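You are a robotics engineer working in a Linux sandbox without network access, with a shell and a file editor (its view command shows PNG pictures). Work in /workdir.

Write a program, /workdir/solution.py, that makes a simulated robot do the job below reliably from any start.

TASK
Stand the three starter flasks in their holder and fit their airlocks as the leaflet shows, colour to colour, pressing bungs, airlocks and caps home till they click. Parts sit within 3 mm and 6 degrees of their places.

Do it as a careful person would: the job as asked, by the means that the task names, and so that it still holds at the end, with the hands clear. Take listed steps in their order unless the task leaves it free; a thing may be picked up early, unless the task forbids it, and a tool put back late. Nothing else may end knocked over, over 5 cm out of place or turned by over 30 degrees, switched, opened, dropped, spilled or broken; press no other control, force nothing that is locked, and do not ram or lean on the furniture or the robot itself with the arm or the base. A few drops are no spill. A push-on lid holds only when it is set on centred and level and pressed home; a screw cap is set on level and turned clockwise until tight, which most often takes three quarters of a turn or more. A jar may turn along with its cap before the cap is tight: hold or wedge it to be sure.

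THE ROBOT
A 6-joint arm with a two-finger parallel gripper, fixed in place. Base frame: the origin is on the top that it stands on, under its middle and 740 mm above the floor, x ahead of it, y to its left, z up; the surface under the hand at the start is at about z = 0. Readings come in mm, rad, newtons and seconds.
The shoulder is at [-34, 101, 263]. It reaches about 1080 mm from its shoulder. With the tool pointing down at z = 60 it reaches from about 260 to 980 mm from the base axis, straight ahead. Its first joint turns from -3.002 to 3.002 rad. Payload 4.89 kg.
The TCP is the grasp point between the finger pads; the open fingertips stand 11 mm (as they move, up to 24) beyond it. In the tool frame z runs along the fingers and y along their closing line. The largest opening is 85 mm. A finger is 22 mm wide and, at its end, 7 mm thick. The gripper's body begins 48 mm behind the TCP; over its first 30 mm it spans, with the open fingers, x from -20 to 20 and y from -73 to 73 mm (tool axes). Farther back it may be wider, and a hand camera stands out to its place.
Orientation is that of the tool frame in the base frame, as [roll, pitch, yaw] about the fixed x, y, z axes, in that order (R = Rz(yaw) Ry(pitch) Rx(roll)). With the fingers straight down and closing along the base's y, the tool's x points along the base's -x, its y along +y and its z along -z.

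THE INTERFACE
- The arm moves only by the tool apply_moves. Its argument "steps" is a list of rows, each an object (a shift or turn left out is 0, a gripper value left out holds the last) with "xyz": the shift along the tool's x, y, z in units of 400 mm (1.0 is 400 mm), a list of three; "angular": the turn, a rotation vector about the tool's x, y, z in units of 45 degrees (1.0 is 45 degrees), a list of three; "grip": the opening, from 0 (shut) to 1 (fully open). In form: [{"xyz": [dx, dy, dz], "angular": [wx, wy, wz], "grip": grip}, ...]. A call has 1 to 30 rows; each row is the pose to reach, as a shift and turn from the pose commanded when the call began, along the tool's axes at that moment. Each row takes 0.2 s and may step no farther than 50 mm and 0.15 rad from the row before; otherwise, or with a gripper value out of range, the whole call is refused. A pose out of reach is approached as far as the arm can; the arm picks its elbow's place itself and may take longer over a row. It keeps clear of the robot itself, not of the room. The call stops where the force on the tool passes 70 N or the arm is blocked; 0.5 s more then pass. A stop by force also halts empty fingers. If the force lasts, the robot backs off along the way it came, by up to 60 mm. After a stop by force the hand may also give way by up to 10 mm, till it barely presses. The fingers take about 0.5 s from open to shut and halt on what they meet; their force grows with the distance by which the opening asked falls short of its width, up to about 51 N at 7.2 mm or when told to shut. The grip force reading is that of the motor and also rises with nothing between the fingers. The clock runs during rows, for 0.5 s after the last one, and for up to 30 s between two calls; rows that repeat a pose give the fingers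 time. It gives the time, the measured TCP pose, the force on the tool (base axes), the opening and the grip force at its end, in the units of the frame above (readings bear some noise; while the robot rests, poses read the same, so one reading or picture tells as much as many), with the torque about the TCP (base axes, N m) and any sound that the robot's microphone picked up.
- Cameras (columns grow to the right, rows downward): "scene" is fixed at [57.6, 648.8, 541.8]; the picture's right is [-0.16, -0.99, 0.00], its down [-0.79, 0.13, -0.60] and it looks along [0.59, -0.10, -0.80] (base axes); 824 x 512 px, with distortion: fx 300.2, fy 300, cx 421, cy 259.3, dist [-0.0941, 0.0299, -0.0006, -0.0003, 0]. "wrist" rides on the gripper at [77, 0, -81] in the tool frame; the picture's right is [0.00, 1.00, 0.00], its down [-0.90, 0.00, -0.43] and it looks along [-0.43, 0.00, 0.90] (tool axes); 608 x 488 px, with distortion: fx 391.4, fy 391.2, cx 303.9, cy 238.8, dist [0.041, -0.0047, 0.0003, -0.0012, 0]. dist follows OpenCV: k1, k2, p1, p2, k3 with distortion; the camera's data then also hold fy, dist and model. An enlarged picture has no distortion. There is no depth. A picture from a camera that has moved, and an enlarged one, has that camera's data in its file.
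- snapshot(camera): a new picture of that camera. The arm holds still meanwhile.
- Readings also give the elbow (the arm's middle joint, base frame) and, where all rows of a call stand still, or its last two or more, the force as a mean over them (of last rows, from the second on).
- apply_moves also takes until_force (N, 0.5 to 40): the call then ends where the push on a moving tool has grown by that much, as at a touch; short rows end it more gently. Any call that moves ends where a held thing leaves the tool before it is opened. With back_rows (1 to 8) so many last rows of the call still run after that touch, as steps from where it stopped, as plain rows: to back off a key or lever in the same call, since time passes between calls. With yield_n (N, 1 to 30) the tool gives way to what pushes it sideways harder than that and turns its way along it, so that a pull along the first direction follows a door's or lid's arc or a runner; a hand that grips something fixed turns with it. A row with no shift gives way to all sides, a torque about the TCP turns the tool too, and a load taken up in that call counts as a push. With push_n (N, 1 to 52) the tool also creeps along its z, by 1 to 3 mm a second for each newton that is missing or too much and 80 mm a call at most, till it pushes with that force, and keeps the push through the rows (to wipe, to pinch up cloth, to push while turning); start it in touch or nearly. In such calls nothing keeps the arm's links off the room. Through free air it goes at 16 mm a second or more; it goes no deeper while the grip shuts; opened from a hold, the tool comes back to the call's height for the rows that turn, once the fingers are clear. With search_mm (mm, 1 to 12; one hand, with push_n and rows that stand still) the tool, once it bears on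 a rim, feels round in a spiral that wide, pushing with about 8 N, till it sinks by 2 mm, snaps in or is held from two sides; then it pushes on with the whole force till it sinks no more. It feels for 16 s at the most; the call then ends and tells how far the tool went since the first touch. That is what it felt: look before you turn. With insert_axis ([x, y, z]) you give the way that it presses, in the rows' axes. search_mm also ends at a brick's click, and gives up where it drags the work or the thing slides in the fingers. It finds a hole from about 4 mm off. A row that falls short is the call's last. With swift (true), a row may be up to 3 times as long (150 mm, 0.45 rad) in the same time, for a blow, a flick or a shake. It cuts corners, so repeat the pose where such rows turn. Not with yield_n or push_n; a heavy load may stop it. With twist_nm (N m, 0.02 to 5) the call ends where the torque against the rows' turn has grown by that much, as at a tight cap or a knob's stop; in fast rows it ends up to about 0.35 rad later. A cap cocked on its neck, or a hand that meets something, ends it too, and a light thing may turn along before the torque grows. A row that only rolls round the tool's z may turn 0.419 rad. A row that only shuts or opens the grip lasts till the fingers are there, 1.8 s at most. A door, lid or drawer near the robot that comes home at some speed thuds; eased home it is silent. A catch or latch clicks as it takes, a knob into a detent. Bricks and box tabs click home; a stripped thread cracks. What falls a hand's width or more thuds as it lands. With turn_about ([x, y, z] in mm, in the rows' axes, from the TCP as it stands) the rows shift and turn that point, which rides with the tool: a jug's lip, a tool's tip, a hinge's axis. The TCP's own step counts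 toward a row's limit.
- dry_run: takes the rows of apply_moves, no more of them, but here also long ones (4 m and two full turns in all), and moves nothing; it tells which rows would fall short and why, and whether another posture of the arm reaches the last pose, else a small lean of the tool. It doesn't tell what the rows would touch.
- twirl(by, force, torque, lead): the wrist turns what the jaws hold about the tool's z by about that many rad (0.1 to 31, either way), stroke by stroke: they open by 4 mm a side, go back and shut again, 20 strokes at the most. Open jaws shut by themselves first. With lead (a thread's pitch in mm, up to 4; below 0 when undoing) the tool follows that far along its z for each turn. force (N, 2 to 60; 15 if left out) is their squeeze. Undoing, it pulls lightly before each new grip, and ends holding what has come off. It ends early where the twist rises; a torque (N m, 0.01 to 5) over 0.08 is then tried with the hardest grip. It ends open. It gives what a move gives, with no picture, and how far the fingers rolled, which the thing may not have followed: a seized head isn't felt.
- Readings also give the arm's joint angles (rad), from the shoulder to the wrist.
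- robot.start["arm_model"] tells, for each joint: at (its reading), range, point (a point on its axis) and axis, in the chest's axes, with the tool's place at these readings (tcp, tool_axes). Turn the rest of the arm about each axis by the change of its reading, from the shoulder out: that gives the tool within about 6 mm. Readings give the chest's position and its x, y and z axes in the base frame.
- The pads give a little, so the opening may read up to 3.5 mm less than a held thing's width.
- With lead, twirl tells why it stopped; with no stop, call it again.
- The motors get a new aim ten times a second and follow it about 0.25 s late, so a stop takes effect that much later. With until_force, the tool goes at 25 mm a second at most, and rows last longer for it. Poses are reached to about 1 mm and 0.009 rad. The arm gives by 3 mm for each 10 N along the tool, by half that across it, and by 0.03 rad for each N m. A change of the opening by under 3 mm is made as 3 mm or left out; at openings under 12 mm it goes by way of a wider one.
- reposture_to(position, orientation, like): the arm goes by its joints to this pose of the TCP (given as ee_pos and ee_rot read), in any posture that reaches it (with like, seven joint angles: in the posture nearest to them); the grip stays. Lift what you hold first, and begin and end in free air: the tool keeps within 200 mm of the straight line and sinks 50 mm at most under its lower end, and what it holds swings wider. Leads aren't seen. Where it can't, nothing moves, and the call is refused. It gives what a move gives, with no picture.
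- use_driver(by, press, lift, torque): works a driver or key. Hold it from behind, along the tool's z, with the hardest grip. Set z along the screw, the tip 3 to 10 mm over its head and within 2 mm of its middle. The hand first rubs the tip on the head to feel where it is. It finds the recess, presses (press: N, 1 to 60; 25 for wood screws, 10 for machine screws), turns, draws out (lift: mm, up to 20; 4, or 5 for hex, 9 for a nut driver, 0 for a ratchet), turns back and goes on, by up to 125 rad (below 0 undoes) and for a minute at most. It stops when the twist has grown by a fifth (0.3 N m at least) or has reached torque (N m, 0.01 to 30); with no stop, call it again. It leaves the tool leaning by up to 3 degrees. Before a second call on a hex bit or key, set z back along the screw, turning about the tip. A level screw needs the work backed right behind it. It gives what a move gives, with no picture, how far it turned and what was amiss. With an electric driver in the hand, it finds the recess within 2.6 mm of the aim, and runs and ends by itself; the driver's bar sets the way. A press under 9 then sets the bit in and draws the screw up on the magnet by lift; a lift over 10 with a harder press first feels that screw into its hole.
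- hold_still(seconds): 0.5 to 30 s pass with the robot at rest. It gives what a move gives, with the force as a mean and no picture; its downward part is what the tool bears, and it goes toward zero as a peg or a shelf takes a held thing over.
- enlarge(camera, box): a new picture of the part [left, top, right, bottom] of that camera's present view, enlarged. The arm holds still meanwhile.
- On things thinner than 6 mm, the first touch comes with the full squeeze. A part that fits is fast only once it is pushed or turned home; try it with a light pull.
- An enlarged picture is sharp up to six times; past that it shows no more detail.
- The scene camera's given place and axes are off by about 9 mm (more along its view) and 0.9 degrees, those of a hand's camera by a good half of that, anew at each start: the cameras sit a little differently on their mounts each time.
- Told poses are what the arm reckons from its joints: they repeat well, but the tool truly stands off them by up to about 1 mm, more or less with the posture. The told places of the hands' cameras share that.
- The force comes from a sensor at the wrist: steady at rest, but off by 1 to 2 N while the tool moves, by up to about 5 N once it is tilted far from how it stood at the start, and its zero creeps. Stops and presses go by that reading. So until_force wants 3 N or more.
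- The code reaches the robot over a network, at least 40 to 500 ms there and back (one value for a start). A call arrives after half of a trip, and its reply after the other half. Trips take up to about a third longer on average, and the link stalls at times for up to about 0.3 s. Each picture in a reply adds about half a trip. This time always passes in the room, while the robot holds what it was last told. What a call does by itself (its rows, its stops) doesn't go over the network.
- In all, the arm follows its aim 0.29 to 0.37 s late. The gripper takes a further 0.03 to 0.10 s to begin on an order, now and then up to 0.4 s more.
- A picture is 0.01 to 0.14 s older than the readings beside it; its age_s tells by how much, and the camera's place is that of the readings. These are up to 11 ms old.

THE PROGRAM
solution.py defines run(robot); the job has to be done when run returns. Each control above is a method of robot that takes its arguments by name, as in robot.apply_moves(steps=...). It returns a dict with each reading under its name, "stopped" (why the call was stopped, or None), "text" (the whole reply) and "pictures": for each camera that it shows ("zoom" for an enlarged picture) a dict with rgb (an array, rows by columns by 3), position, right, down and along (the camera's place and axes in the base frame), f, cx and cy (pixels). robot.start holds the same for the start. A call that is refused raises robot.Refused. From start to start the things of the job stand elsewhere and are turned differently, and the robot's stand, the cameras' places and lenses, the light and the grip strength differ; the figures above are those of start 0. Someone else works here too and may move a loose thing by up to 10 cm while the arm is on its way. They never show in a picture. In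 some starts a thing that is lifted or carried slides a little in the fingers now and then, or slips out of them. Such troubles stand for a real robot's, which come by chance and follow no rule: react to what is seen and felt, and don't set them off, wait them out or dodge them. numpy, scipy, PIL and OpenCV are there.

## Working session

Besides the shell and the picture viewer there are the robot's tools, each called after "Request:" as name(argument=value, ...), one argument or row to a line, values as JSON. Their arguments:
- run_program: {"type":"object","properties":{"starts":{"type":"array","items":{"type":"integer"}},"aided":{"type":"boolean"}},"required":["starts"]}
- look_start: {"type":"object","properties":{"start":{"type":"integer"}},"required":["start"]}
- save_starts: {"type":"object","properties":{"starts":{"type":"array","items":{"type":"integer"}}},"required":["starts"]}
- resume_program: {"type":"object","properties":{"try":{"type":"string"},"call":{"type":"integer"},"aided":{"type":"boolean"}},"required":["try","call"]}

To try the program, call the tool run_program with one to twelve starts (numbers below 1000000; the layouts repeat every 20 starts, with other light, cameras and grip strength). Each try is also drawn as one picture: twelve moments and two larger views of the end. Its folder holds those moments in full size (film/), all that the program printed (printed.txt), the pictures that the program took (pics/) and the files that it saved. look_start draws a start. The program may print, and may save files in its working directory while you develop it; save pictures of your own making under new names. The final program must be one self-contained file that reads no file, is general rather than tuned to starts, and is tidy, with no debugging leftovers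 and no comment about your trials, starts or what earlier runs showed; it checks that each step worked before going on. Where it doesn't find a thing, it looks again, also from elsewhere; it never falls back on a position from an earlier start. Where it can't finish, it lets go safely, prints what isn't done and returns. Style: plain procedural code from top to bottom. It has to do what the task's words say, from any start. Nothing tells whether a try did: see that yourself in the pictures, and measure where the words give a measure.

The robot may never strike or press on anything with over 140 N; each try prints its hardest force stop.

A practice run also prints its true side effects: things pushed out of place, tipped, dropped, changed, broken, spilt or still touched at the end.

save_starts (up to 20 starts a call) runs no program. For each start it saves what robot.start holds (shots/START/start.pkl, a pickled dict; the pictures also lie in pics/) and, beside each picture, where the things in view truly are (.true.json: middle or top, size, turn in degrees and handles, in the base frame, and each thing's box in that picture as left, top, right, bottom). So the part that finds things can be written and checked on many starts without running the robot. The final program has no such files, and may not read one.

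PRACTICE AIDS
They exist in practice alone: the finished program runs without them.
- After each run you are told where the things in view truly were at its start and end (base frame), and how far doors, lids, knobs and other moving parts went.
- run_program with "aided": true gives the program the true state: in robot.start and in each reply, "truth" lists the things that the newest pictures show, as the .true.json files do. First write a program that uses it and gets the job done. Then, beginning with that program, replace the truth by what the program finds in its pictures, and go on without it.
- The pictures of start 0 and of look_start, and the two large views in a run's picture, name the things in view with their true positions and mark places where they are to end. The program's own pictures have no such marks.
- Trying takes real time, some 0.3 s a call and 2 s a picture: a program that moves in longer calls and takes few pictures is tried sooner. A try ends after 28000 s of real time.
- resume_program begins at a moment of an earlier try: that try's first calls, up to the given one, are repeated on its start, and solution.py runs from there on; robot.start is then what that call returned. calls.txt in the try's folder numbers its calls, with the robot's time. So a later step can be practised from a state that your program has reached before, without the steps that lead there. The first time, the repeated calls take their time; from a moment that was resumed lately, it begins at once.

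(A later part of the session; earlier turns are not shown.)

```bash
cd /workdir; cat dev/p3_vision.py
```

```text
# ---------------------------------------------------------------- pictures

# How a face looks. The first four are told by their colour; "glass" may look like anything.
LOOKS = ("red", "yellow", "blue", "grey", "bare", "glass", "hidden")
GREY, BARE, GLASS, HIDDEN = range(3, 7)
TABLE_CHROMA = np.array([0.27, 0.30])


def prepare(raw, on_hand):
    """A picture without distortion, with its camera's data."""
    lens = np.array([[raw["f"], 0, raw["cx"]], [0, raw.get("fy", raw["f"]), raw["cy"]], [0, 0, 1]], float)
    size = raw["rgb"].shape[1::-1]
    u, v = cv2.initUndistortRectifyMap(lens, np.array(raw.get("dist", [0] * 5), float), None, lens, size, cv2.CV_32F)
    left, _, right = np.linalg.svd(np.array([raw["right"], raw["down"], raw["along"]], float))
    axes, place = left @ right, np.array(raw["position"], float)
    tool = axes.T @ S.camera_axes
    return {"rgb": cv2.remap(raw["rgb"].astype(np.float32), u, v, cv2.INTER_CUBIC, None, cv2.BORDER_REPLICATE),
            "outside": (u < 1) | (v < 1) | (u > size[0] - 2) | (v > size[1] - 2),
            "f": lens.diagonal()[:2], "centre": lens[:2, 2], "place": place, "axes": axes,
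            "hand": (place - tool @ S.camera_place, tool, S.width) if on_hand else None}


def chroma(pic):
    rgb = np.log(np.maximum(cv2.GaussianBlur(pic["rgb"], (0, 0), 0.7), 0) + 4)
    return rgb[..., :2] - rgb[..., 1:]


def classify(pic, cast):
    """Add, for each look, a map from 0 to 1 of where the picture shows it."""
    u, v = np.moveaxis(chroma(pic) - cast, -1, 0)
    light = cv2.GaussianBlur(pic["rgb"].max(-1), (0, 0), 0.7)
    lit = (light - 28) / 16
    margins = [np.minimum.reduce([(u - v - 0.3) / 0.2, (u - 0.35) / 0.2, lit]),
               np.minimum.reduce([(v - u - 0.3) / 0.2, (0.33 + 0.06 * v - u) / 0.08, lit]),
               np.minimum.reduce([(-u - v - 0.33) / 0.14, lit]),
               np.minimum.reduce([(0.35 - u - v) / 0.14, (0.11 + u + v) / 0.1, (0.2 - abs(u - v)) / 0.1, (light - 55) / 25])]
    pic["maps"] = np.stack([np.clip(m + 0.5, 0, 1) for m in margins], -1).astype(np.float32)
    pic["light"] = light
    return pic


def take_picture():
    """A new picture from the hand; its camera's pose also tells the tool's pose more finely than the readings."""
    pic = prepare(S.robot.snapshot(camera="wrist")["pictures"]["wrist"], True)
    set_pose(*pic["hand"][:2])
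    return classify(pic, S.cast)


def camera(pic):
    """The place of a picture's camera, and its right, down and along as rows."""
    if pic["hand"] is None:
        return pic["place"], pic["axes"]
    return pic["place"] + S.mount[:3] @ pic["axes"], turn(S.mount[3:]).T @ pic["axes"]


def pixels(pic, seen):
    """Where points that are given in the camera's axes show in the picture."""
    return pic["centre"] + pic["f"] * seen[..., :2] / np.maximum(seen[..., 2:], 8)


def project(pic, points):
    place, axes = camera(pic)
    return pixels(pic, (points - place) @ axes.T)


def at_height(pic, pixel, z):
    """The point at height z that shows at a pixel."""
    place, axes = camera(pic)
    ray = np.r_[(pixel - pic["centre"]) / pic["f"], 1] @ axes
    return place + ray * (z - place[2]) / min(ray[2], -1e-3)


def sample(image, points, outside=0):
    points = points.astype(np.float32)
    return cv2.remap(image, points[..., 0], points[..., 1], cv2.INTER_LINEAR, None, cv2.BORDER_CONSTANT, outside)


def corners(low, high):
    return np.array([(x, y, z) for x in (low[0], high[0]) for y in (low[1], high[1]) for z in (low[2], high[2])], float)


def faces_of(thing):
    """The convex pieces of a thing as (points in its own axes, look)."""
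    key = thing["kind"], thing["colour"]
    if key not in S.faces:
        if thing["kind"] == "holder":
            faces = [(circle(29.4, POCKET_FLOOR + 0.2, 48) + (pocket_x(c), 0, 0), c) for c in COLOURS]
            faces += [(corners((-36, -67, HOLDER_TOP), (36, -49, HOLDER_TOP)) + (pocket_x(c), 0, 0), c) for c in COLOURS]
            faces += [(corners((164, -17, 0), (188, 17, 8)) * (side, 1, 1), "glass") for side in (-1, 1)]
        elif thing["kind"] == "stand":
            faces = [(corners(STAND_SIZE * (-0.5, -0.5, 0), STAND_SIZE * (0.5, 0.5, 1)), "bare")]
        elif thing["kind"] == "leaflet":
            sheet = corners((-LEAFLET_WIDTH / 2, 0, 0), (LEAFLET_WIDTH / 2, 0, LEAFLET_LENGTH))
            faces = [(sheet @ turn([-LEAFLET_LEAN, 0, 0]).T, "grey")]
        else:
            faces = [(np.vstack([circle(r0, h0, 40), circle(r1, h1, 40)]), thing["colour"] if look == "colour" else look)
                     for h0, r0, h1, r1, look in CONES[thing["kind"]]]
        S.faces[key] = [(points, LOOKS.index(look)) for points, look in faces]
    return S.faces[key]


def fill(image, outline, value):
    cv2.fillConvexPoly(image, np.round(np.clip(outline, -2e4, 2e4) * 16).astype(np.int32), value, cv2.LINE_8, 4)


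def hull_order(points):
    return cv2.convexHull(points.astype(np.float32), returnPoints=False)[:, 0]


def hand_mask(pic):
    """Where a picture shows nothing, or the robot's own fingers."""
    mask = pic["outside"].astype(np.uint8)
    if pic["hand"] is not None:
        p, R, width = pic["hand"]
        y, z, slack = width / 2, fingertip(width), S.mount_slack
        pad = np.vstack([corners((-11 - slack, y - slack, z - 39), (11 + slack, y + 7 + slack, z + slack / 2)),
                         corners((-8 - slack, y, z - 39), (8 + slack, y + 14 + slack, z - 10))])
        link = np.vstack([corners((-12 - slack, y + 4, z - 42), (12 + slack, y + 15 + slack, z - 34)),
                          corners((-15 - slack, y + 10, z - 58), (15 + slack, y + 30 + slack, z - 46)),
                          corners((-19 - slack, y / 2 + 4, -56), (19 + slack, y / 2 + 20, -50))])
        for piece in (pad, link):
            for side in (-1, 1):
                outline = project(pic, p + (piece * (1, side, 1)) @ R.T)
                fill(mask, outline[hull_order(outline)], 1)
    return mask > 0


def outlines(pic, things):
    """The things' faces in a picture, farthest first, as (thing, look, outline in pixels, outline in space)."""
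    place, axes = camera(pic)
    size = np.array(pic["outside"].shape[::-1])
    found = []
    for thing in things:
        squash = min(S.width / 39, 1) if thing is S.held and thing["kind"] == "bung" else 1
        for points, look in faces_of(thing):
            points = to_world(thing, points * (1, squash, 1))
            seen = (points - place) @ axes.T
            flat = pixels(pic, seen)
            if seen[:, 2].max() > 20 and np.all(flat.max(0) > 0) and np.all(flat.min(0) < size):
                order = hull_order(flat)
                depth = np.linalg.norm(points.mean(0) - place) + 1e4 * (thing["kind"] not in CONES)
                found.append((depth, thing, look, flat[order], points[order]))
    return [face[1:] for face in sorted(found, key=lambda face: -face[0])]


def draw(pic, things):
    """The picture as it is expected: the number of the face at each pixel, the faces, and each number's look."""
    faces = outlines(pic, things)
    numbers = np.zeros(pic["outside"].shape, np.uint8)
    for number, (_, _, outline, _) in enumerate(faces, 1):
        fill(numbers, outline, number)
    numbers[hand_mask(pic)] = len(faces) + 1
    return numbers, faces, np.array([BARE] + [face[1] for face in faces] + [HIDDEN])


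# ---------------------------------------------------------------- measuring by edges

def find_edges(pic, drawing, things, reach):
    """Points on the things' expected edges, the edges' normals, and how far out along these they really show."""
    numbers, faces, looks = drawing
    ours = np.array([False] + [any(face[0] is thing for thing in things) for face in faces] + [False])

    def number_at(points):
        return cv2.remap(numbers, points[None].astype(np.float32), None, cv2.INTER_NEAREST, None,
                         cv2.BORDER_CONSTANT, len(faces) + 1)[0]

    found = []
    for number in np.flatnonzero(ours):
        _, look, outline, points = faces[number - 1]
        sides = np.roll(outline, -1, 0) - outline
        ends = np.cumsum(np.linalg.norm(sides, axis=1))
        if ends[-1] < 8:
            continue
        steps = np.arange(0.5, ends[-1], max(2.5, ends[-1] / 150))
        side = np.searchsorted(ends, steps)
        share = (ends[side] - steps) / np.linalg.norm(sides[side], axis=1)
        points = share[:, None] * points[side] + (1 - share[:, None]) * np.roll(points, -1, 0)[side]
        flat, normal = project(pic, points), unit(sides[side] @ [[0, -1], [1, 0]])
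        beyond = number_at(flat + 2.2 * normal)
        keep = number_at(flat - 0.8 * normal) == number
        keep &= (looks[beyond] != look) | ((look == GREY) & ~ours[beyond])
        keep &= (look < BARE) | (ours[beyond] & (looks[beyond] < BARE))
        for distance in (2.2, 3 + reach, -3 - reach):
            keep &= looks[number_at(flat + distance * normal)] != HIDDEN
        found.append((points[keep], normal[keep], np.full(keep.sum(), look), looks[beyond][keep]))
    if sum(len(face[0]) for face in found) < 6:
        return np.zeros((0, 3)), np.zeros((0, 2)), np.zeros(0)
    points, normal, inner, outer = (np.concatenate(column) for column in zip(*found))

    sign = (inner[:, None] == np.arange(4)).astype(float) - (outer[:, None] == np.arange(4))
    return locate_edges(pic, pic["maps"], sign, (inner == GREY) & (outer >= GREY), points, normal, reach)


def finger_edges(pic, reach):
    """The same for the far sides and the ends of the finger pads."""
    p, R, width = pic["hand"]
    y, z = width / 2, fingertip(width)
    points, normals = [], []
    for side in (-1, 1):
        middle = project(pic, p + R @ (0, side * y, z - 15))
        for a, b in (((-11, side * y, z - 30), (-11, side * y, z - 7)), ((-5, side * y, z), (5, side * y, z))):
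            points.append(p + np.linspace(a, b, 10) @ R.T)
            first, last = project(pic, points[-1][[0, -1]])
            normal = unit((last - first) @ [[0, -1], [1, 0]])
            normals += [normal * np.sign(normal @ (first - middle))] * 10
    dark = np.clip(3 - 4 * pic["light"] / np.median(pic["light"]), 0, 1)
    return locate_edges(pic, dark, np.ones((40, 1)), np.zeros(40, bool), np.vstack(points), np.array(normals), reach)


def locate_edges(pic, maps, sign, pale, points, normal, reach):
    """Search along each normal for the step down in a signed sum of maps; at pale points any contrast counts too."""
    flat = project(pic, points)
    along = np.arange(-reach - 3, reach + 3.1, 0.5)

    def steps_in(image):
        profile = sample(image, flat[:, None] + along[:, None] * normal[:, None])
        total = np.cumsum(profile.reshape(len(flat), len(along), -1), 1)
        return (2 * total[:, 6:-6] - total[:, :-12] - total[:, 12:]) / 6

    step = np.sum(steps_in(maps) * sign[:, None], -1)
    contrast = np.linalg.norm(steps_in(pic["rgb"]), axis=-1) / (sample(pic["light"], flat[None]).T + 20)
    step[pale] = 0.2 * step[pale] + 0.9 * (contrast / (contrast + 0.12))[pale]
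    best = np.argmax(step * (1 - 0.3 * (along[6:-6] / reach) ** 2), 1)
    offset = along[6:-6][best] + 0.25

    # The edge lies where the colour is half way between those on its two sides.
    rgb = sample(pic["rgb"], flat[:, None] + (offset[:, None] + np.arange(-3, 3.1, 0.5))[..., None] * normal[:, None])
    inside, outside = rgb[:, :3].mean(1, keepdims=True), rgb[:, -3:].mean(1, keepdims=True)
    mix = np.sum((rgb - outside) * (inside - outside), -1) / (np.sum((inside - outside) ** 2, -1) + 1)
    fine = 0.5 * np.clip(mix[:, 2:-2], -0.2, 1.2).sum(1) - 2.25
    keep = step[np.arange(len(best)), best] > 0.35
    return points[keep], normal[keep], (offset + np.clip(fine, -1.5, 1.5))[keep]


def freedom(things, pivot, frame, shifts, turns):
    """Things that move as one: by about these shifts along a frame's axes, and these turns about them at a pivot."""
    return {"things": things, "pivot": np.array(pivot, float), "frame": frame,
            "spread": np.r_[np.broadcast_to(shifts, 3), np.broadcast_to(turns, 3)] + 1e-6}


def adjust(pics, groups, reaches=(10, 5, 3, 2), calibrate=False):
    """Move the groups, and the camera on its mount if asked, till their edges fit; gives each one's fitting points."""
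    spread = np.concatenate([group["spread"] for group in groups] + [calibrate * np.repeat([5, 0.012], 3) + 1e-6])
    moved = np.r_[np.zeros(6 * len(groups)), calibrate * S.mount]
    others = [thing for thing in known_things() if not any(thing is t for g in groups for t in g["things"])]
    fitting = np.zeros(len(groups), int)
    for reach in reaches:
        rows, offsets, weights, owners = [], [], [], []
        for pic in pics:
            place, axes = camera(pic)
            drawing = draw(pic, others + [thing for group in groups for thing in group["things"]])
            edges = [find_edges(pic, drawing, group["things"], reach) for group in groups]
            for i, (points, normal, offset) in enumerate(edges + ([finger_edges(pic, 2 * reach)] if calibrate else [])):
                seen = (points - place) @ axes.T
                normal = normal * pic["f"] / seen[:, 2:]
                slope = np.c_[normal, -np.sum(normal * seen[:, :2], 1) / seen[:, 2]]
                row = np.zeros((len(points), len(spread)))
                if i < len(groups):
                    lever, frame = points - groups[i]["pivot"], groups[i]["frame"]
                    row[:, 6 * i:6 * i + 6] = np.c_[slope @ axes @ frame, np.cross(lever, slope @ axes) @ frame]
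                row[:, -6:] = -np.c_[slope, np.cross(seen, slope)]
                rows.append(row * spread)
                offsets.append(offset)
                weights.append(np.full(len(points), 4 / (1 + len(points) / 40)))
                owners.append(np.full(len(points), i))
        rows, offsets, weights, owners = (np.concatenate(column) for column in (rows, offsets, weights, owners))
        misfit = 0 * offsets
        for tolerance in np.geomspace(reach, max(0.7, reach / 5), 6):
            weighted = rows.T * weights / (1 + (misfit / tolerance) ** 2) ** 2
            step = np.linalg.solve(weighted @ rows + np.eye(len(spread)), weighted @ offsets - moved / spread)
            misfit = offsets - rows @ step
        step *= spread
        moved += step
        for i, group in enumerate(groups):
            shift, twist = group["frame"] @ step[6 * i:6 * i + 3], turn(group["frame"] @ step[6 * i + 3:6 * i + 6])
            for thing in group["things"]:
                thing["o"] = group["pivot"] + shift + twist @ (thing["o"] - group["pivot"])
                thing["R"] = twist @ thing["R"]
            group["pivot"] = group["pivot"] + shift
            fitting[i] = np.sum(abs(misfit[owners == i]) < 1.2)
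        if calibrate:
            S.mount = moved[-6:].copy()
    return fitting


# ---------------------------------------------------------------- finding things

def top_view(pics, images, grid):
    """The mean of the pictures' images at the points of a grid in space; 0 where none of them sees."""
    total, count = 0, 0
    for pic, image in zip(pics, images):
        flat = project(pic, grid)
        seen = 1 - sample(hand_mask(pic).astype(np.float32), flat, 1)[..., None]
        total, count = total + seen * sample(image, flat).reshape(*grid.shape[:2], -1), count + seen
    return (total / np.maximum(count, 1)).astype(np.float32)


def best_match(view, grid, pattern, radius, yaws):
    """The place and turn at which a pattern fits all layers of a top view best, and how well."""
    cell = np.linalg.norm(grid[1, 0] - grid[0, 0])
    x, y = np.mgrid[-int(radius / cell):int(radius / cell) + 1, -int(radius / cell):int(radius / cell) + 1] * cell
    best = (-np.inf,)
    for yaw in yaws:
        weights = pattern(x * np.cos(yaw) + y * np.sin(yaw), y * np.cos(yaw) - x * np.sin(yaw))
        fits = [cv2.filter2D(view[..., i], -1, w.astype(np.float32), borderType=cv2.BORDER_CONSTANT)
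                for i, w in enumerate(weights)]
        fit = np.prod(np.maximum(fits, 0.02), 0) ** (1 / len(fits))
        if fit.max() > best[0]:
            best = fit.max(), grid[np.unravel_index(fit.argmax(), fit.shape)] * (1, 1, 0), yaw
    return best


def share(region):
    return region / max(region.sum(), 1)


def holder_pattern(x, y):
    weights = []
    for colour in COLOURS:
        radius, along = np.hypot(x - pocket_x(colour), y), abs(x - pocket_x(colour))
        label = (along < 36) & (abs(y + 58) < 9)
        around = ((radius > 35) & (radius < 44)) | ((along < 50) & (abs(y + 79) < 6)) | ((abs(along - 50) < 7) & (abs(y + 58) < 9))
        weights.append((share(radius < 29) + share(label) - 2 * share(around)) / 2)
    return weights


def grid_of(low, high, z, cell):
    x, y = np.mgrid[low[0]:high[0]:cell, low[1]:high[1]:cell]
    return np.stack([x, y, 0 * x + z], -1)


def find_holder(pics, low=(-500, -1100), high=(1150, 1100), cell=6.0):
    grid = grid_of(low, high, 13, cell)
    tints = [np.clip(chroma(pic) @ [[1, -1.6, -0.9], [-1, 1, -0.9]] + (0, 0.1, 0), 0, 1) for pic in pics]
    view = top_view(pics, [tint.astype(np.float32) for tint in tints], grid)
    fit, place, yaw = best_match(view, grid, holder_pattern, 180, np.radians(np.arange(0, 360, 3)))
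    return fit, new_thing("holder", None, place, turn(yaw * UP))


def stand_pattern(x, y):
    holes = [np.hypot(x - place, y) for place in (-66, 0, 66)]
    body, around = (abs(x) < 90) & (abs(y) < 26), (abs(x) < 105) & (abs(y) < 41)
    return [share((r > 8) & (r < 14)) - share(r < 4.5) for r in holes] + [2 * share(body) - 2 * share(around & ~body)]


def leaflet_pattern(x, y):
    sheet = (abs(x) < LEAFLET_WIDTH / 2) & (y > 0) & (y < 45)
    before = (abs(x) < LEAFLET_WIDTH / 2) & (y < 0) & (y > -25)
    beside = (abs(abs(x) - LEAFLET_WIDTH / 2 - 20) < 20) & (y > 0) & (y < 45)
    return [share(sheet) - 0.7 * share(before) - 0.3 * share(beside)]


def find_fixtures(pics):
    """Find the leaflet and the airlock stand, which the hand has to keep clear of."""
    wood = [np.clip(np.log((pic["light"] + 1) / cv2.blur(pic["light"] + 1, (99, 99))), -0.7, 0.3)
            * (1 - pic["maps"].max(-1)) for pic in pics]
    searches = [("leaflet", 3, 5.0, [pic["maps"][..., GREY] for pic in pics], leaflet_pattern, 260, range(-30, 31, 2)),
                ("stand", STAND_SIZE[2], 2.5, [np.dstack([light] * 4) for light in wood], stand_pattern, 115, range(-90, 90, 3))]
    S.fixtures = []
    for kind, z, cell, images, pattern, radius, turns in searches:
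        grid = to_world(S.holder, grid_of(*WORK_AREA, z, cell))
        fit, place, angle = best_match(top_view(pics, images, grid), grid, pattern, radius, np.radians(turns))
        if fit > 0.2:
            S.fixtures.append(new_thing(kind, None, place, turn((yaw_of(S.holder) + angle) * UP)))
            if kind == "leaflet":
                adjust(pics, [on_table(S.fixtures[-1])], (14, 8, 4))


def on_table(thing, shift=12):
    return freedom([thing], thing["o"], np.eye(3), (shift, shift, 0), (0, 0, 0.1 * (thing["kind"] not in CONES)))


def at_rest(thing):
    """The ways in which a loose part may stand off its present pose."""
    axis = axis_of(thing)
    if abs(axis[2]) > 0.95 and (thing["kind"] == "airlock" or thing["kind"] == "flask" and thing["o"][2] > 3):
        return freedom([thing], middle_of(thing), np.eye(3), (12, 12, 3), (0.08, 0.08, 0))
    if abs(axis[2]) > 0.95:
        return on_table(thing)
    along = unit(axis * (1, 1, 0))
    tipped = thing["kind"] == "airlock" and not thing.get("flat")
    return freedom([thing], middle_of(thing), np.stack([along, np.cross(UP, along), UP], 1),
                   (12, 12, 6 * tipped), (0, 0.25 * tipped, 0.25))


def backdrop(pic, thing):
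    """For each look: where a picture speaks for or against a thing, where else it shows the look, and what is open."""
    numbers, faces, looks = draw(pic, [other for other in known_things() if other is not thing])
    covering = np.array([False] + [face[0]["kind"] in CONES for face in faces] + [True])[numbers]
    layers = {}
    for look in {look for _, look in faces_of(thing) if look < BARE}:
        taken = cv2.dilate((covering | (looks[numbers] == look) | (looks[numbers] == GLASS)).astype(np.uint8),
                           np.ones((3, 3))) > 0
        shown = pic["maps"][..., look]
        lettering = cv2.dilate(pic["maps"][..., GREY], np.ones((2, 2))) if thing["kind"] == "flask" else 0
        against = np.where(covering, 0, np.maximum(1 - shown - lettering, 0))
        layers[look] = np.dstack([np.where(taken, 0, shown), against]).astype(np.float32)
    return layers


def match(pic, layers, thing, search):
    """How like a thing the picture is at the best shift within a search range, how much of it shows, and that shift."""
    faces = outlines(pic, [thing])
    if not faces:
        return 0, 0, np.zeros(2)
    every = np.vstack([face[2] for face in faces])
    low, high = np.floor(every.min(0)) - 10, np.ceil(every.max(0)) + 10
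    if max(high - low) > 700:
        return 0, 0, np.zeros(2)
    expected = np.full((high - low).astype(int)[::-1], BARE, np.uint8)
    for _, look, outline, _ in faces:
        fill(expected, outline - low, look)
    move = np.array([[1, 0, search - low[0]], [0, 1, search - low[1]]], float)
    fits, amounts = [], []
    for look, layer in layers.items():
        region = (expected == look).astype(np.uint8)
        rim = (cv2.dilate(region, np.ones((9, 9))) > cv2.dilate(region, np.ones((3, 3)))) & (expected != GLASS)
        patch = cv2.warpAffine(layer, move, tuple((high - low).astype(int) + 2 * search), flags=cv2.INTER_NEAREST)
        pro, contra, stray = (cv2.matchTemplate(patch[..., i], share(part).astype(np.float32), cv2.TM_CCORR)
                              for i, part in ((0, region), (1, region), (0, rim)))
        amounts.append(pro + contra)
        fits.append((pro - contra) / np.maximum(pro + contra, 0.4) - stray)
    fit = np.mean(fits, 0)
    at = np.unravel_index(fit.argmax(), fit.shape)
    return fit[at], np.mean(amounts, 0)[at], np.array(at[::-1]) - search


def hole_mismatch(pic, thing):
    """1 where a bung's top shows no hole or a cap's top shows one, else 0."""
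    top = length_of(thing)
    if thing["kind"] not in ("bung", "cap") or angle_between(camera(pic)[0] - thing["o"], axis_of(thing)) > 0.9:
        return 0
    inner, outer = (sample(pic["light"], project(pic, to_world(thing, circle(r, top - 1, 12)))[None]) for r in (2.5, 12))
    return float((np.percentile(inner, 30) < 0.72 * np.median(outer)) != (thing["kind"] == "bung"))


def likeness(pics, thing, backdrops=None):
    """How like a thing at its pose the pictures are, from -1 to 1, and how many full views of it they amount to."""
    total, amount = 0, 0
    for pic, layers in zip(pics, backdrops or [backdrop(pic, thing) for pic in pics]):
        fit, shown, _ = match(pic, layers, thing, 2)
        total, amount = total + shown * (fit - 0.5 * hole_mismatch(pic, thing)), amount + shown
    return total / max(amount, 0.3), amount


def colour_shown(pic, part):
    """How much of what should be in sight of a part shows its colours, from 0 to 1; 1 if next to nothing is in sight."""
    numbers, faces, looks = draw(pic, known_things())
    own = np.array([False] + [face[0] is part and face[1] < BARE for face in faces] + [False])[numbers]
    own = cv2.erode(own.astype(np.uint8), np.ones((3, 3))) > 0
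    return pic["maps"][own, looks[numbers[own]]].mean() if own.sum() > 150 else 1.0


def resting_poses(kind, place, fallen):
    """The ways in which a part may rest near a place: (its axis, the height of its lower end's middle)."""
    grounds = [0, POCKET_FLOOR + 2, HOLDER_TOP] if distance_to(S.holder, place * (1, 1, 0)) < 25 else [0]
    rises, height = {"flask": (-0.18, 43.6), "bung": (0.33, 11.3), "airlock": (0, 17), "bell": (0, 11), "cap": (0, 20.2)}[kind]
    lying = [(np.cos(rises) * level(yaw) + np.sin(rises) * UP, height) for yaw in np.arange(24) * np.pi / 12]
    if kind == "airlock":
        poses = lying + [(-UP, 94)] * fallen
        if any(thing["kind"] == "stand" and distance_to(thing, place) < 25 for thing in S.fixtures):
            poses.append((UP, 8))
    else:
        poses = [(UP, 0)] + (lying + [(-UP, 32)] * (kind == "bung")) * fallen
    return [(axis, z + ground) for axis, z in poses for ground in (grounds if fallen or kind in ("flask", "airlock") else [0])]


def find_part(pics, thing, near=None, fallen=False):
    """Look for a part in the pictures, everywhere or near a place; True if it was found, and then it has its pose."""
    kind = thing["kind"]
    mark = {"flask": 69, "bung": 24, "airlock": 42, "bell": 24, "cap": 8}[kind]  # the height of its coloured middle
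    look = GREY if kind == "bell" else LOOKS.index(thing["colour"])
    backdrops = [backdrop(pic, thing) for pic in pics]
    guesses = []
    for pic, layers in zip(pics, backdrops):
        blobs = cv2.morphologyEx((layers[look][..., 0] > 0.5).astype(np.uint8), cv2.MORPH_OPEN, np.ones((2, 2)))
        _, _, stats, centres = cv2.connectedComponentsWithStats(cv2.dilate(blobs, np.ones((3, 3))))
        for (_, _, width, height, area), centre in zip(stats[1:], centres[1:]):
            place = at_height(pic, centre, mark if kind == "flask" else 20)
            scale = pic["f"][0] / np.linalg.norm(place - camera(pic)[0])
            bench = to_local(S.holder, place)[:2]
            if not 120 < area / scale ** 2 < 15000 or np.any(bench < WORK_AREA[0]) or np.any(bench > WORK_AREA[1]):
                continue
            if near is not None and np.linalg.norm((place - near)[:2]) > 190:
                continue
            found = []
            for axis, z in resting_poses(kind, place, fallen):
                guess = dict(thing, R=align(UP, axis), flat=False)
                guess["o"] = at_height(pic, centre, z + mark * axis[2]) - mark * axis
                search = int(max(width, height) / 2 + (20 if kind == "flask" else 4) * scale)
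                fit, _, shift = match(pic, layers, guess, min(search, 90))
                guess["o"] = at_height(pic, centre + shift, z + mark * axis[2]) - mark * axis
                found.append((fit - 0.5 * hole_mismatch(pic, guess), guess))
            guesses += [g for g in sorted(found, key=lambda g: -g[0])[:3] if g[0] > 0.05]
    guesses = [guess for _, guess in sorted(guesses, key=lambda g: -g[0])[:24]]
    guesses.sort(key=lambda guess: -weigh(*likeness(pics, guess, backdrops)))
    best, before = (0.25, None), dict(thing)
    for guess in guesses[:3]:
        thing.update(guess)
        adjust(pics, [at_rest(thing)], (8, 4, 2))
        best = max(best, (weigh(*likeness(pics, thing, backdrops)), dict(thing)), key=lambda b: b[0])
    thing.update(best[1] or before)
    if best[1] is not None:
        thing["state"] = "loose"
        level_out(pics, thing)
    return best[1] is not None


def weigh(fit, amount):
    return fit * amount / (amount + 0.3)


def level_out(pics, thing):
    """An airlock that all but lies flat on the table does lie flat."""
    if thing["kind"] == "airlock" and abs(axis_of(thing)[2]) < 0.1 and on_axis(thing, 64)[2] < 19.5:
        middle, axis = on_axis(thing, 64), unit(axis_of(thing) * (1, 1, 0))
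        thing.update(o=np.r_[middle[:2], 17] - 64 * axis, R=align(UP, axis), flat=True)
        adjust(pics, [at_rest(thing)], (3, 2))
```

```bash
cd /workdir; cat dev/p4_plan.py
```

```text
# ---------------------------------------------------------------- planning

STEPS = ("flask", "bung", "airlock", "bell", "cap")
WIDTHS = {"flask": 35.0, "bung": 38.0, "airlock": 33.5, "bell": 21.5, "cap": 41.0}
SEATS = {"flask": 0.0, "bung": 120.0, "airlock": 124.0, "bell": 158.0, "cap": 209.0}  # over the flask's bottom
# Ways to hold a part: (the lowest height that the fingertips reach, how far they reach past its axis,
# the hand's leans from that axis in degrees, a drawback).
HOLDS = {
    "flask": [(113, 14, (0, 15, 30, 45), 0), (113, 7, (45, 53, 60), 10)],
    "bung": [(22, 0, (0, 12, 24, 36), 0), (22, 5, (50, 65, 80), 20)],
    "airlock": [(52, 9, (45, 60, 75, 90), 0), (66, 9, (45, 60, 75, 90), 8), (38, 9, (60, 75, 90), 8),
                (76, 0, (0, 20), 0), (44, 9, (105, 120, 135), 20), (58, 4, (60, 75, 90, 105, 120), 25)],
    "bell": [(33, 0, (0, 12, 24, 36), 0), (33, 5, (50, 65), 20)],
    "cap": [(1.5, 0, (0, 12, 24, 36), 0), (1.5, 5, (50, 65), 20)],
}
# Holds by either end, only to draw an airlock out of a corner.
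STEM_HOLD, STEM_WIDTH = (2, 5, (75, 90, 105), 60), 8.5
END_HOLDS = [(82, 9, (60, 75, 90, 105), 45), (82, 4, (60, 75, 90, 105), 55), STEM_HOLD]
# The flasks are a tight fit. In the middle pocket one comes to rest leaning: (shift, turn) in the holder's axes.
POCKET_FIT = {"red": ((-0.4, -0.3, 0), (0, 0, 0)), "yellow": ((-1.5, -1.4, 2.8), (-0.057, 0.061, 0)),
              "blue": ((0, 0, 0), (0, 0, 0))}
STAND_OFF, HOVER = 70.0, 46.0


def part_named(kind, colour):
    return next(part for part in S.parts if (part["kind"], part["colour"]) == (kind, colour))


def column(colour):
    return [thing for thing in known_things() if thing["colour"] == colour and thing["state"] == "fitted"]


def seat_of(part):
    """The part as it is to end: in or on its flask once that stands, and else where that flask is to stand."""
    base = part_named("flask", part["colour"])
    if base["state"] != "fitted":
        shift, twist = POCKET_FIT[part["colour"]]
        base = {"o": to_world(S.holder, np.add(shift, (pocket_x(part["colour"]), 0, POCKET_FLOOR))),
                "R": S.holder["R"] @ turn(twist)}
    return dict(part, o=on_axis(base, SEATS[part["kind"]]), R=base["R"], state="fitted")


def release_pose(grasp, goal):
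    """Where a part is let go. The fingers don't fit into an airlock, so a bell is let go plumb over its seat."""
    if goal["kind"] == "bell" and goal["state"] == "fitted":
        rim = SEATS["airlock"] + CONES["airlock"][-1][2] - SEATS["bell"]
        return dict(goal, o=goal["o"] + (rim + 2 - grasp["lowest"]) * UP)
    return goal


def grasps_for(part, holds):
    """The part's pose in the tool's axes, for each way to hold it."""
    grasps = []
    for hold in holds:
        lowest, past, leans, drawback = hold
        width = STEM_WIDTH if hold is STEM_HOLD else WIDTHS[part["kind"]]
        for lean in np.radians(np.union1d(leans, np.negative(leans))):
            R = turn([0, np.pi + lean, 0])
            x = 6 * np.sign(lean) * (past < 7)
            height = lowest + past * abs(np.cos(lean)) + (11 - abs(x)) * abs(np.sin(lean))
            grip = np.array([x, 0, fingertip(width) - past])
            cost = drawback + (0 if part["kind"] == "airlock" else 15 * abs(lean))
            grasps.append(dict(part, o=grip - height * R[:, 2], R=R, lowest=lowest, height=height, width=width, cost=cost,
                               firm=hold not in END_HOLDS))
    return sorted(grasps, key=lambda grasp: grasp["cost"])


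def hand_pose(pose, grasp, spins=0.0):
    """The tool's pose that brings a grasped part to a pose, turned about its own axis by each of the spins."""
    R = pose["R"] @ turn(np.multiply.outer(spins, UP)) @ grasp["R"].T
    return pose["o"] - R @ grasp["o"], R


def crowding(p, R, opening, held, touching, least):
    """For rows of tool poses: a cost that grows near things and near the joints' limits; infinite if too near."""
    q = joints_for(p, R)
    cost, valid = np.full(len(q), np.inf), in_range(q)
    if valid.any():
        q = q[valid]
        fingers, rest = clearance(q, opening, held, touching)
        cramp = np.maximum(0.25 - np.minimum(q - JOINT_LOW, JOINT_HIGH - q), 0).sum(1)
        cost[valid] = (np.interp(fingers - least, (-2, 0, 6), (70, 18, 0), left=np.inf)
                       + np.interp(rest, (3, 7, 28), (70, 21, 0), left=np.inf)
                       + np.interp(elbow_room(q), (0, 14), (40, 0), left=np.inf) + 60 * cramp)
    return cost


def plan_reach(part, pose, grasp):
    """The best way for the hand to be at a part's pose: free to come or go empty, and free to go or come loaded."""
    fitted = pose["state"] == "fitted"
    touching = [part] + (column(part["colour"]) if fitted else [])
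    supports = touching + [S.holder] + [thing for thing in S.fixtures if thing["kind"] == "stand"]
    out = axis_of(pose) if fitted or axis_of(pose)[2] > 0.95 else UP
    width, spins = grasp["width"], np.arange(48) * np.pi / 24
    p, R = hand_pose(pose, grasp, spins)
    cost = 8 * angle_between(R[..., 2], -UP) + crowding(p, R, width, None, touching, 2)
    if fitted and part["kind"] == "flask":  # it will be turned either way in its pocket
        cost = np.max([np.roll(cost, k) for k in range(-2, 3)], 0)
    for height in (HOVER, HOVER / 2, 8):
        live = np.isfinite(cost)
        if not live.any():
            return None
        cost[live] += crowding(p[live] + height * out, R[live], width, grasp, supports, -2) / 3
    live = np.isfinite(cost)
    p, R, spins, cost = p[live], R[live], spins[live], cost[live]
    best = None
    for spare, rise, drawback in ((18, 0, 0), (18, 1, 4), (9, 0, 14), (9, 1, 18), (5.5, 0, 45)):
        if len(p) and (best is None or best["cost"] > cost.min() + drawback):
            away = STAND_OFF * unit(rise * UP - R[..., 2])
            total = cost + drawback + np.max([crowding(p + share * away, R, width + spare, None, touching, 2)
                                              for share in (0, 0.15, 0.35, 0.6, 1)], 0)
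            detours = np.linalg.norm((joints_for(p, R) - joints_for(S.aim_p, S.aim_R)) * JOINT_LEVER, axis=1)
            i = np.argmin(total + detours / 250)
            if total[i] < (np.inf if best is None else best["cost"]):
                best = {"cost": total[i], "spin": spins[i], "away": away[i], "out": out, "opening": width + spare}
    return best


def plan_move(part, goals, least=np.inf):
    """The best (grasp, way to pick the part up, goal) for taking it to one of the goals, or None if none costs less."""
    best = None
    by_end = part["kind"] == "airlock" and goals[0]["state"] == "loose"
    for grasp in grasps_for(part, HOLDS[part["kind"]] + END_HOLDS * by_end):
        pick = plan_reach(part, part, grasp) if grasp["cost"] < least else None
        for goal in goals:
            if pick is not None and grasp["cost"] + pick["cost"] < least:
                place = plan_reach(part, release_pose(grasp, goal), grasp)
                if place is not None and grasp["cost"] + pick["cost"] + place["cost"] < least:
                    best, least = (grasp, pick, goal), grasp["cost"] + pick["cost"] + place["cost"]
    return best


def free_spots(part):
    """Poses on the bare table at which a part is easy to take and out of the way."""
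    grid = to_world(S.holder, grid_of((-420, -290), (400, 300), 0, 20.0)).reshape(-1, 3)
    others = [thing for thing in known_things() if thing is not part] + [seat_of(f) for f in S.parts if f["kind"] == "flask"]
    room = np.min([distance_to(thing, grid + z * UP) for thing in others for z in (10, 100)], 0)
    reach = np.linalg.norm(grid[:, :2], axis=1)
    cost = (4 * np.maximum(110 - room, 0) + 2 * np.maximum(abs(reach - 560) - 120, 0)
            + 0.1 * np.linalg.norm(grid - part["o"], axis=1))
    spots = []
    for _ in range(3):
        place = grid[cost.argmin()]
        cost[np.linalg.norm(grid - place, axis=1) < 90] = np.inf
        if part["kind"] == "airlock":
            axis = -unit(place)
            spots.append(dict(part, o=place + 17 * UP - 52 * axis, R=align(UP, axis), state="loose", flat=True))
        else:
            spots.append(dict(part, o=place, R=np.eye(3), state="loose"))
    return spots


def is_in_the_way(part):
    """Whether a loose part lies where a flask is to stand, or would be hard to take once the flasks stand there."""
    points = to_world(part, skin(part))
    flasks = [other for other in S.parts if other["kind"] == "flask" and other["state"] != "fitted" and other is not part]
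    if not flasks or distance_to(S.holder, points).min() > 45:
        return False
    if any(distance_to(seat_of(flask), points).min() < 8 for flask in flasks):
        return True
    earlier = [other for other in S.parts if STEPS.index(other["kind"]) < STEPS.index(part["kind"])]
    present = [dict(other) for other in earlier]
    for other in earlier:
        other.update(seat_of(other))
    plan = plan_move(part, [seat_of(part)])
    for other, state in zip(earlier, present):
        other.update(state)
    return bool(earlier) and (plan is None or plan[0]["cost"] + plan[1]["cost"] > 45)
```

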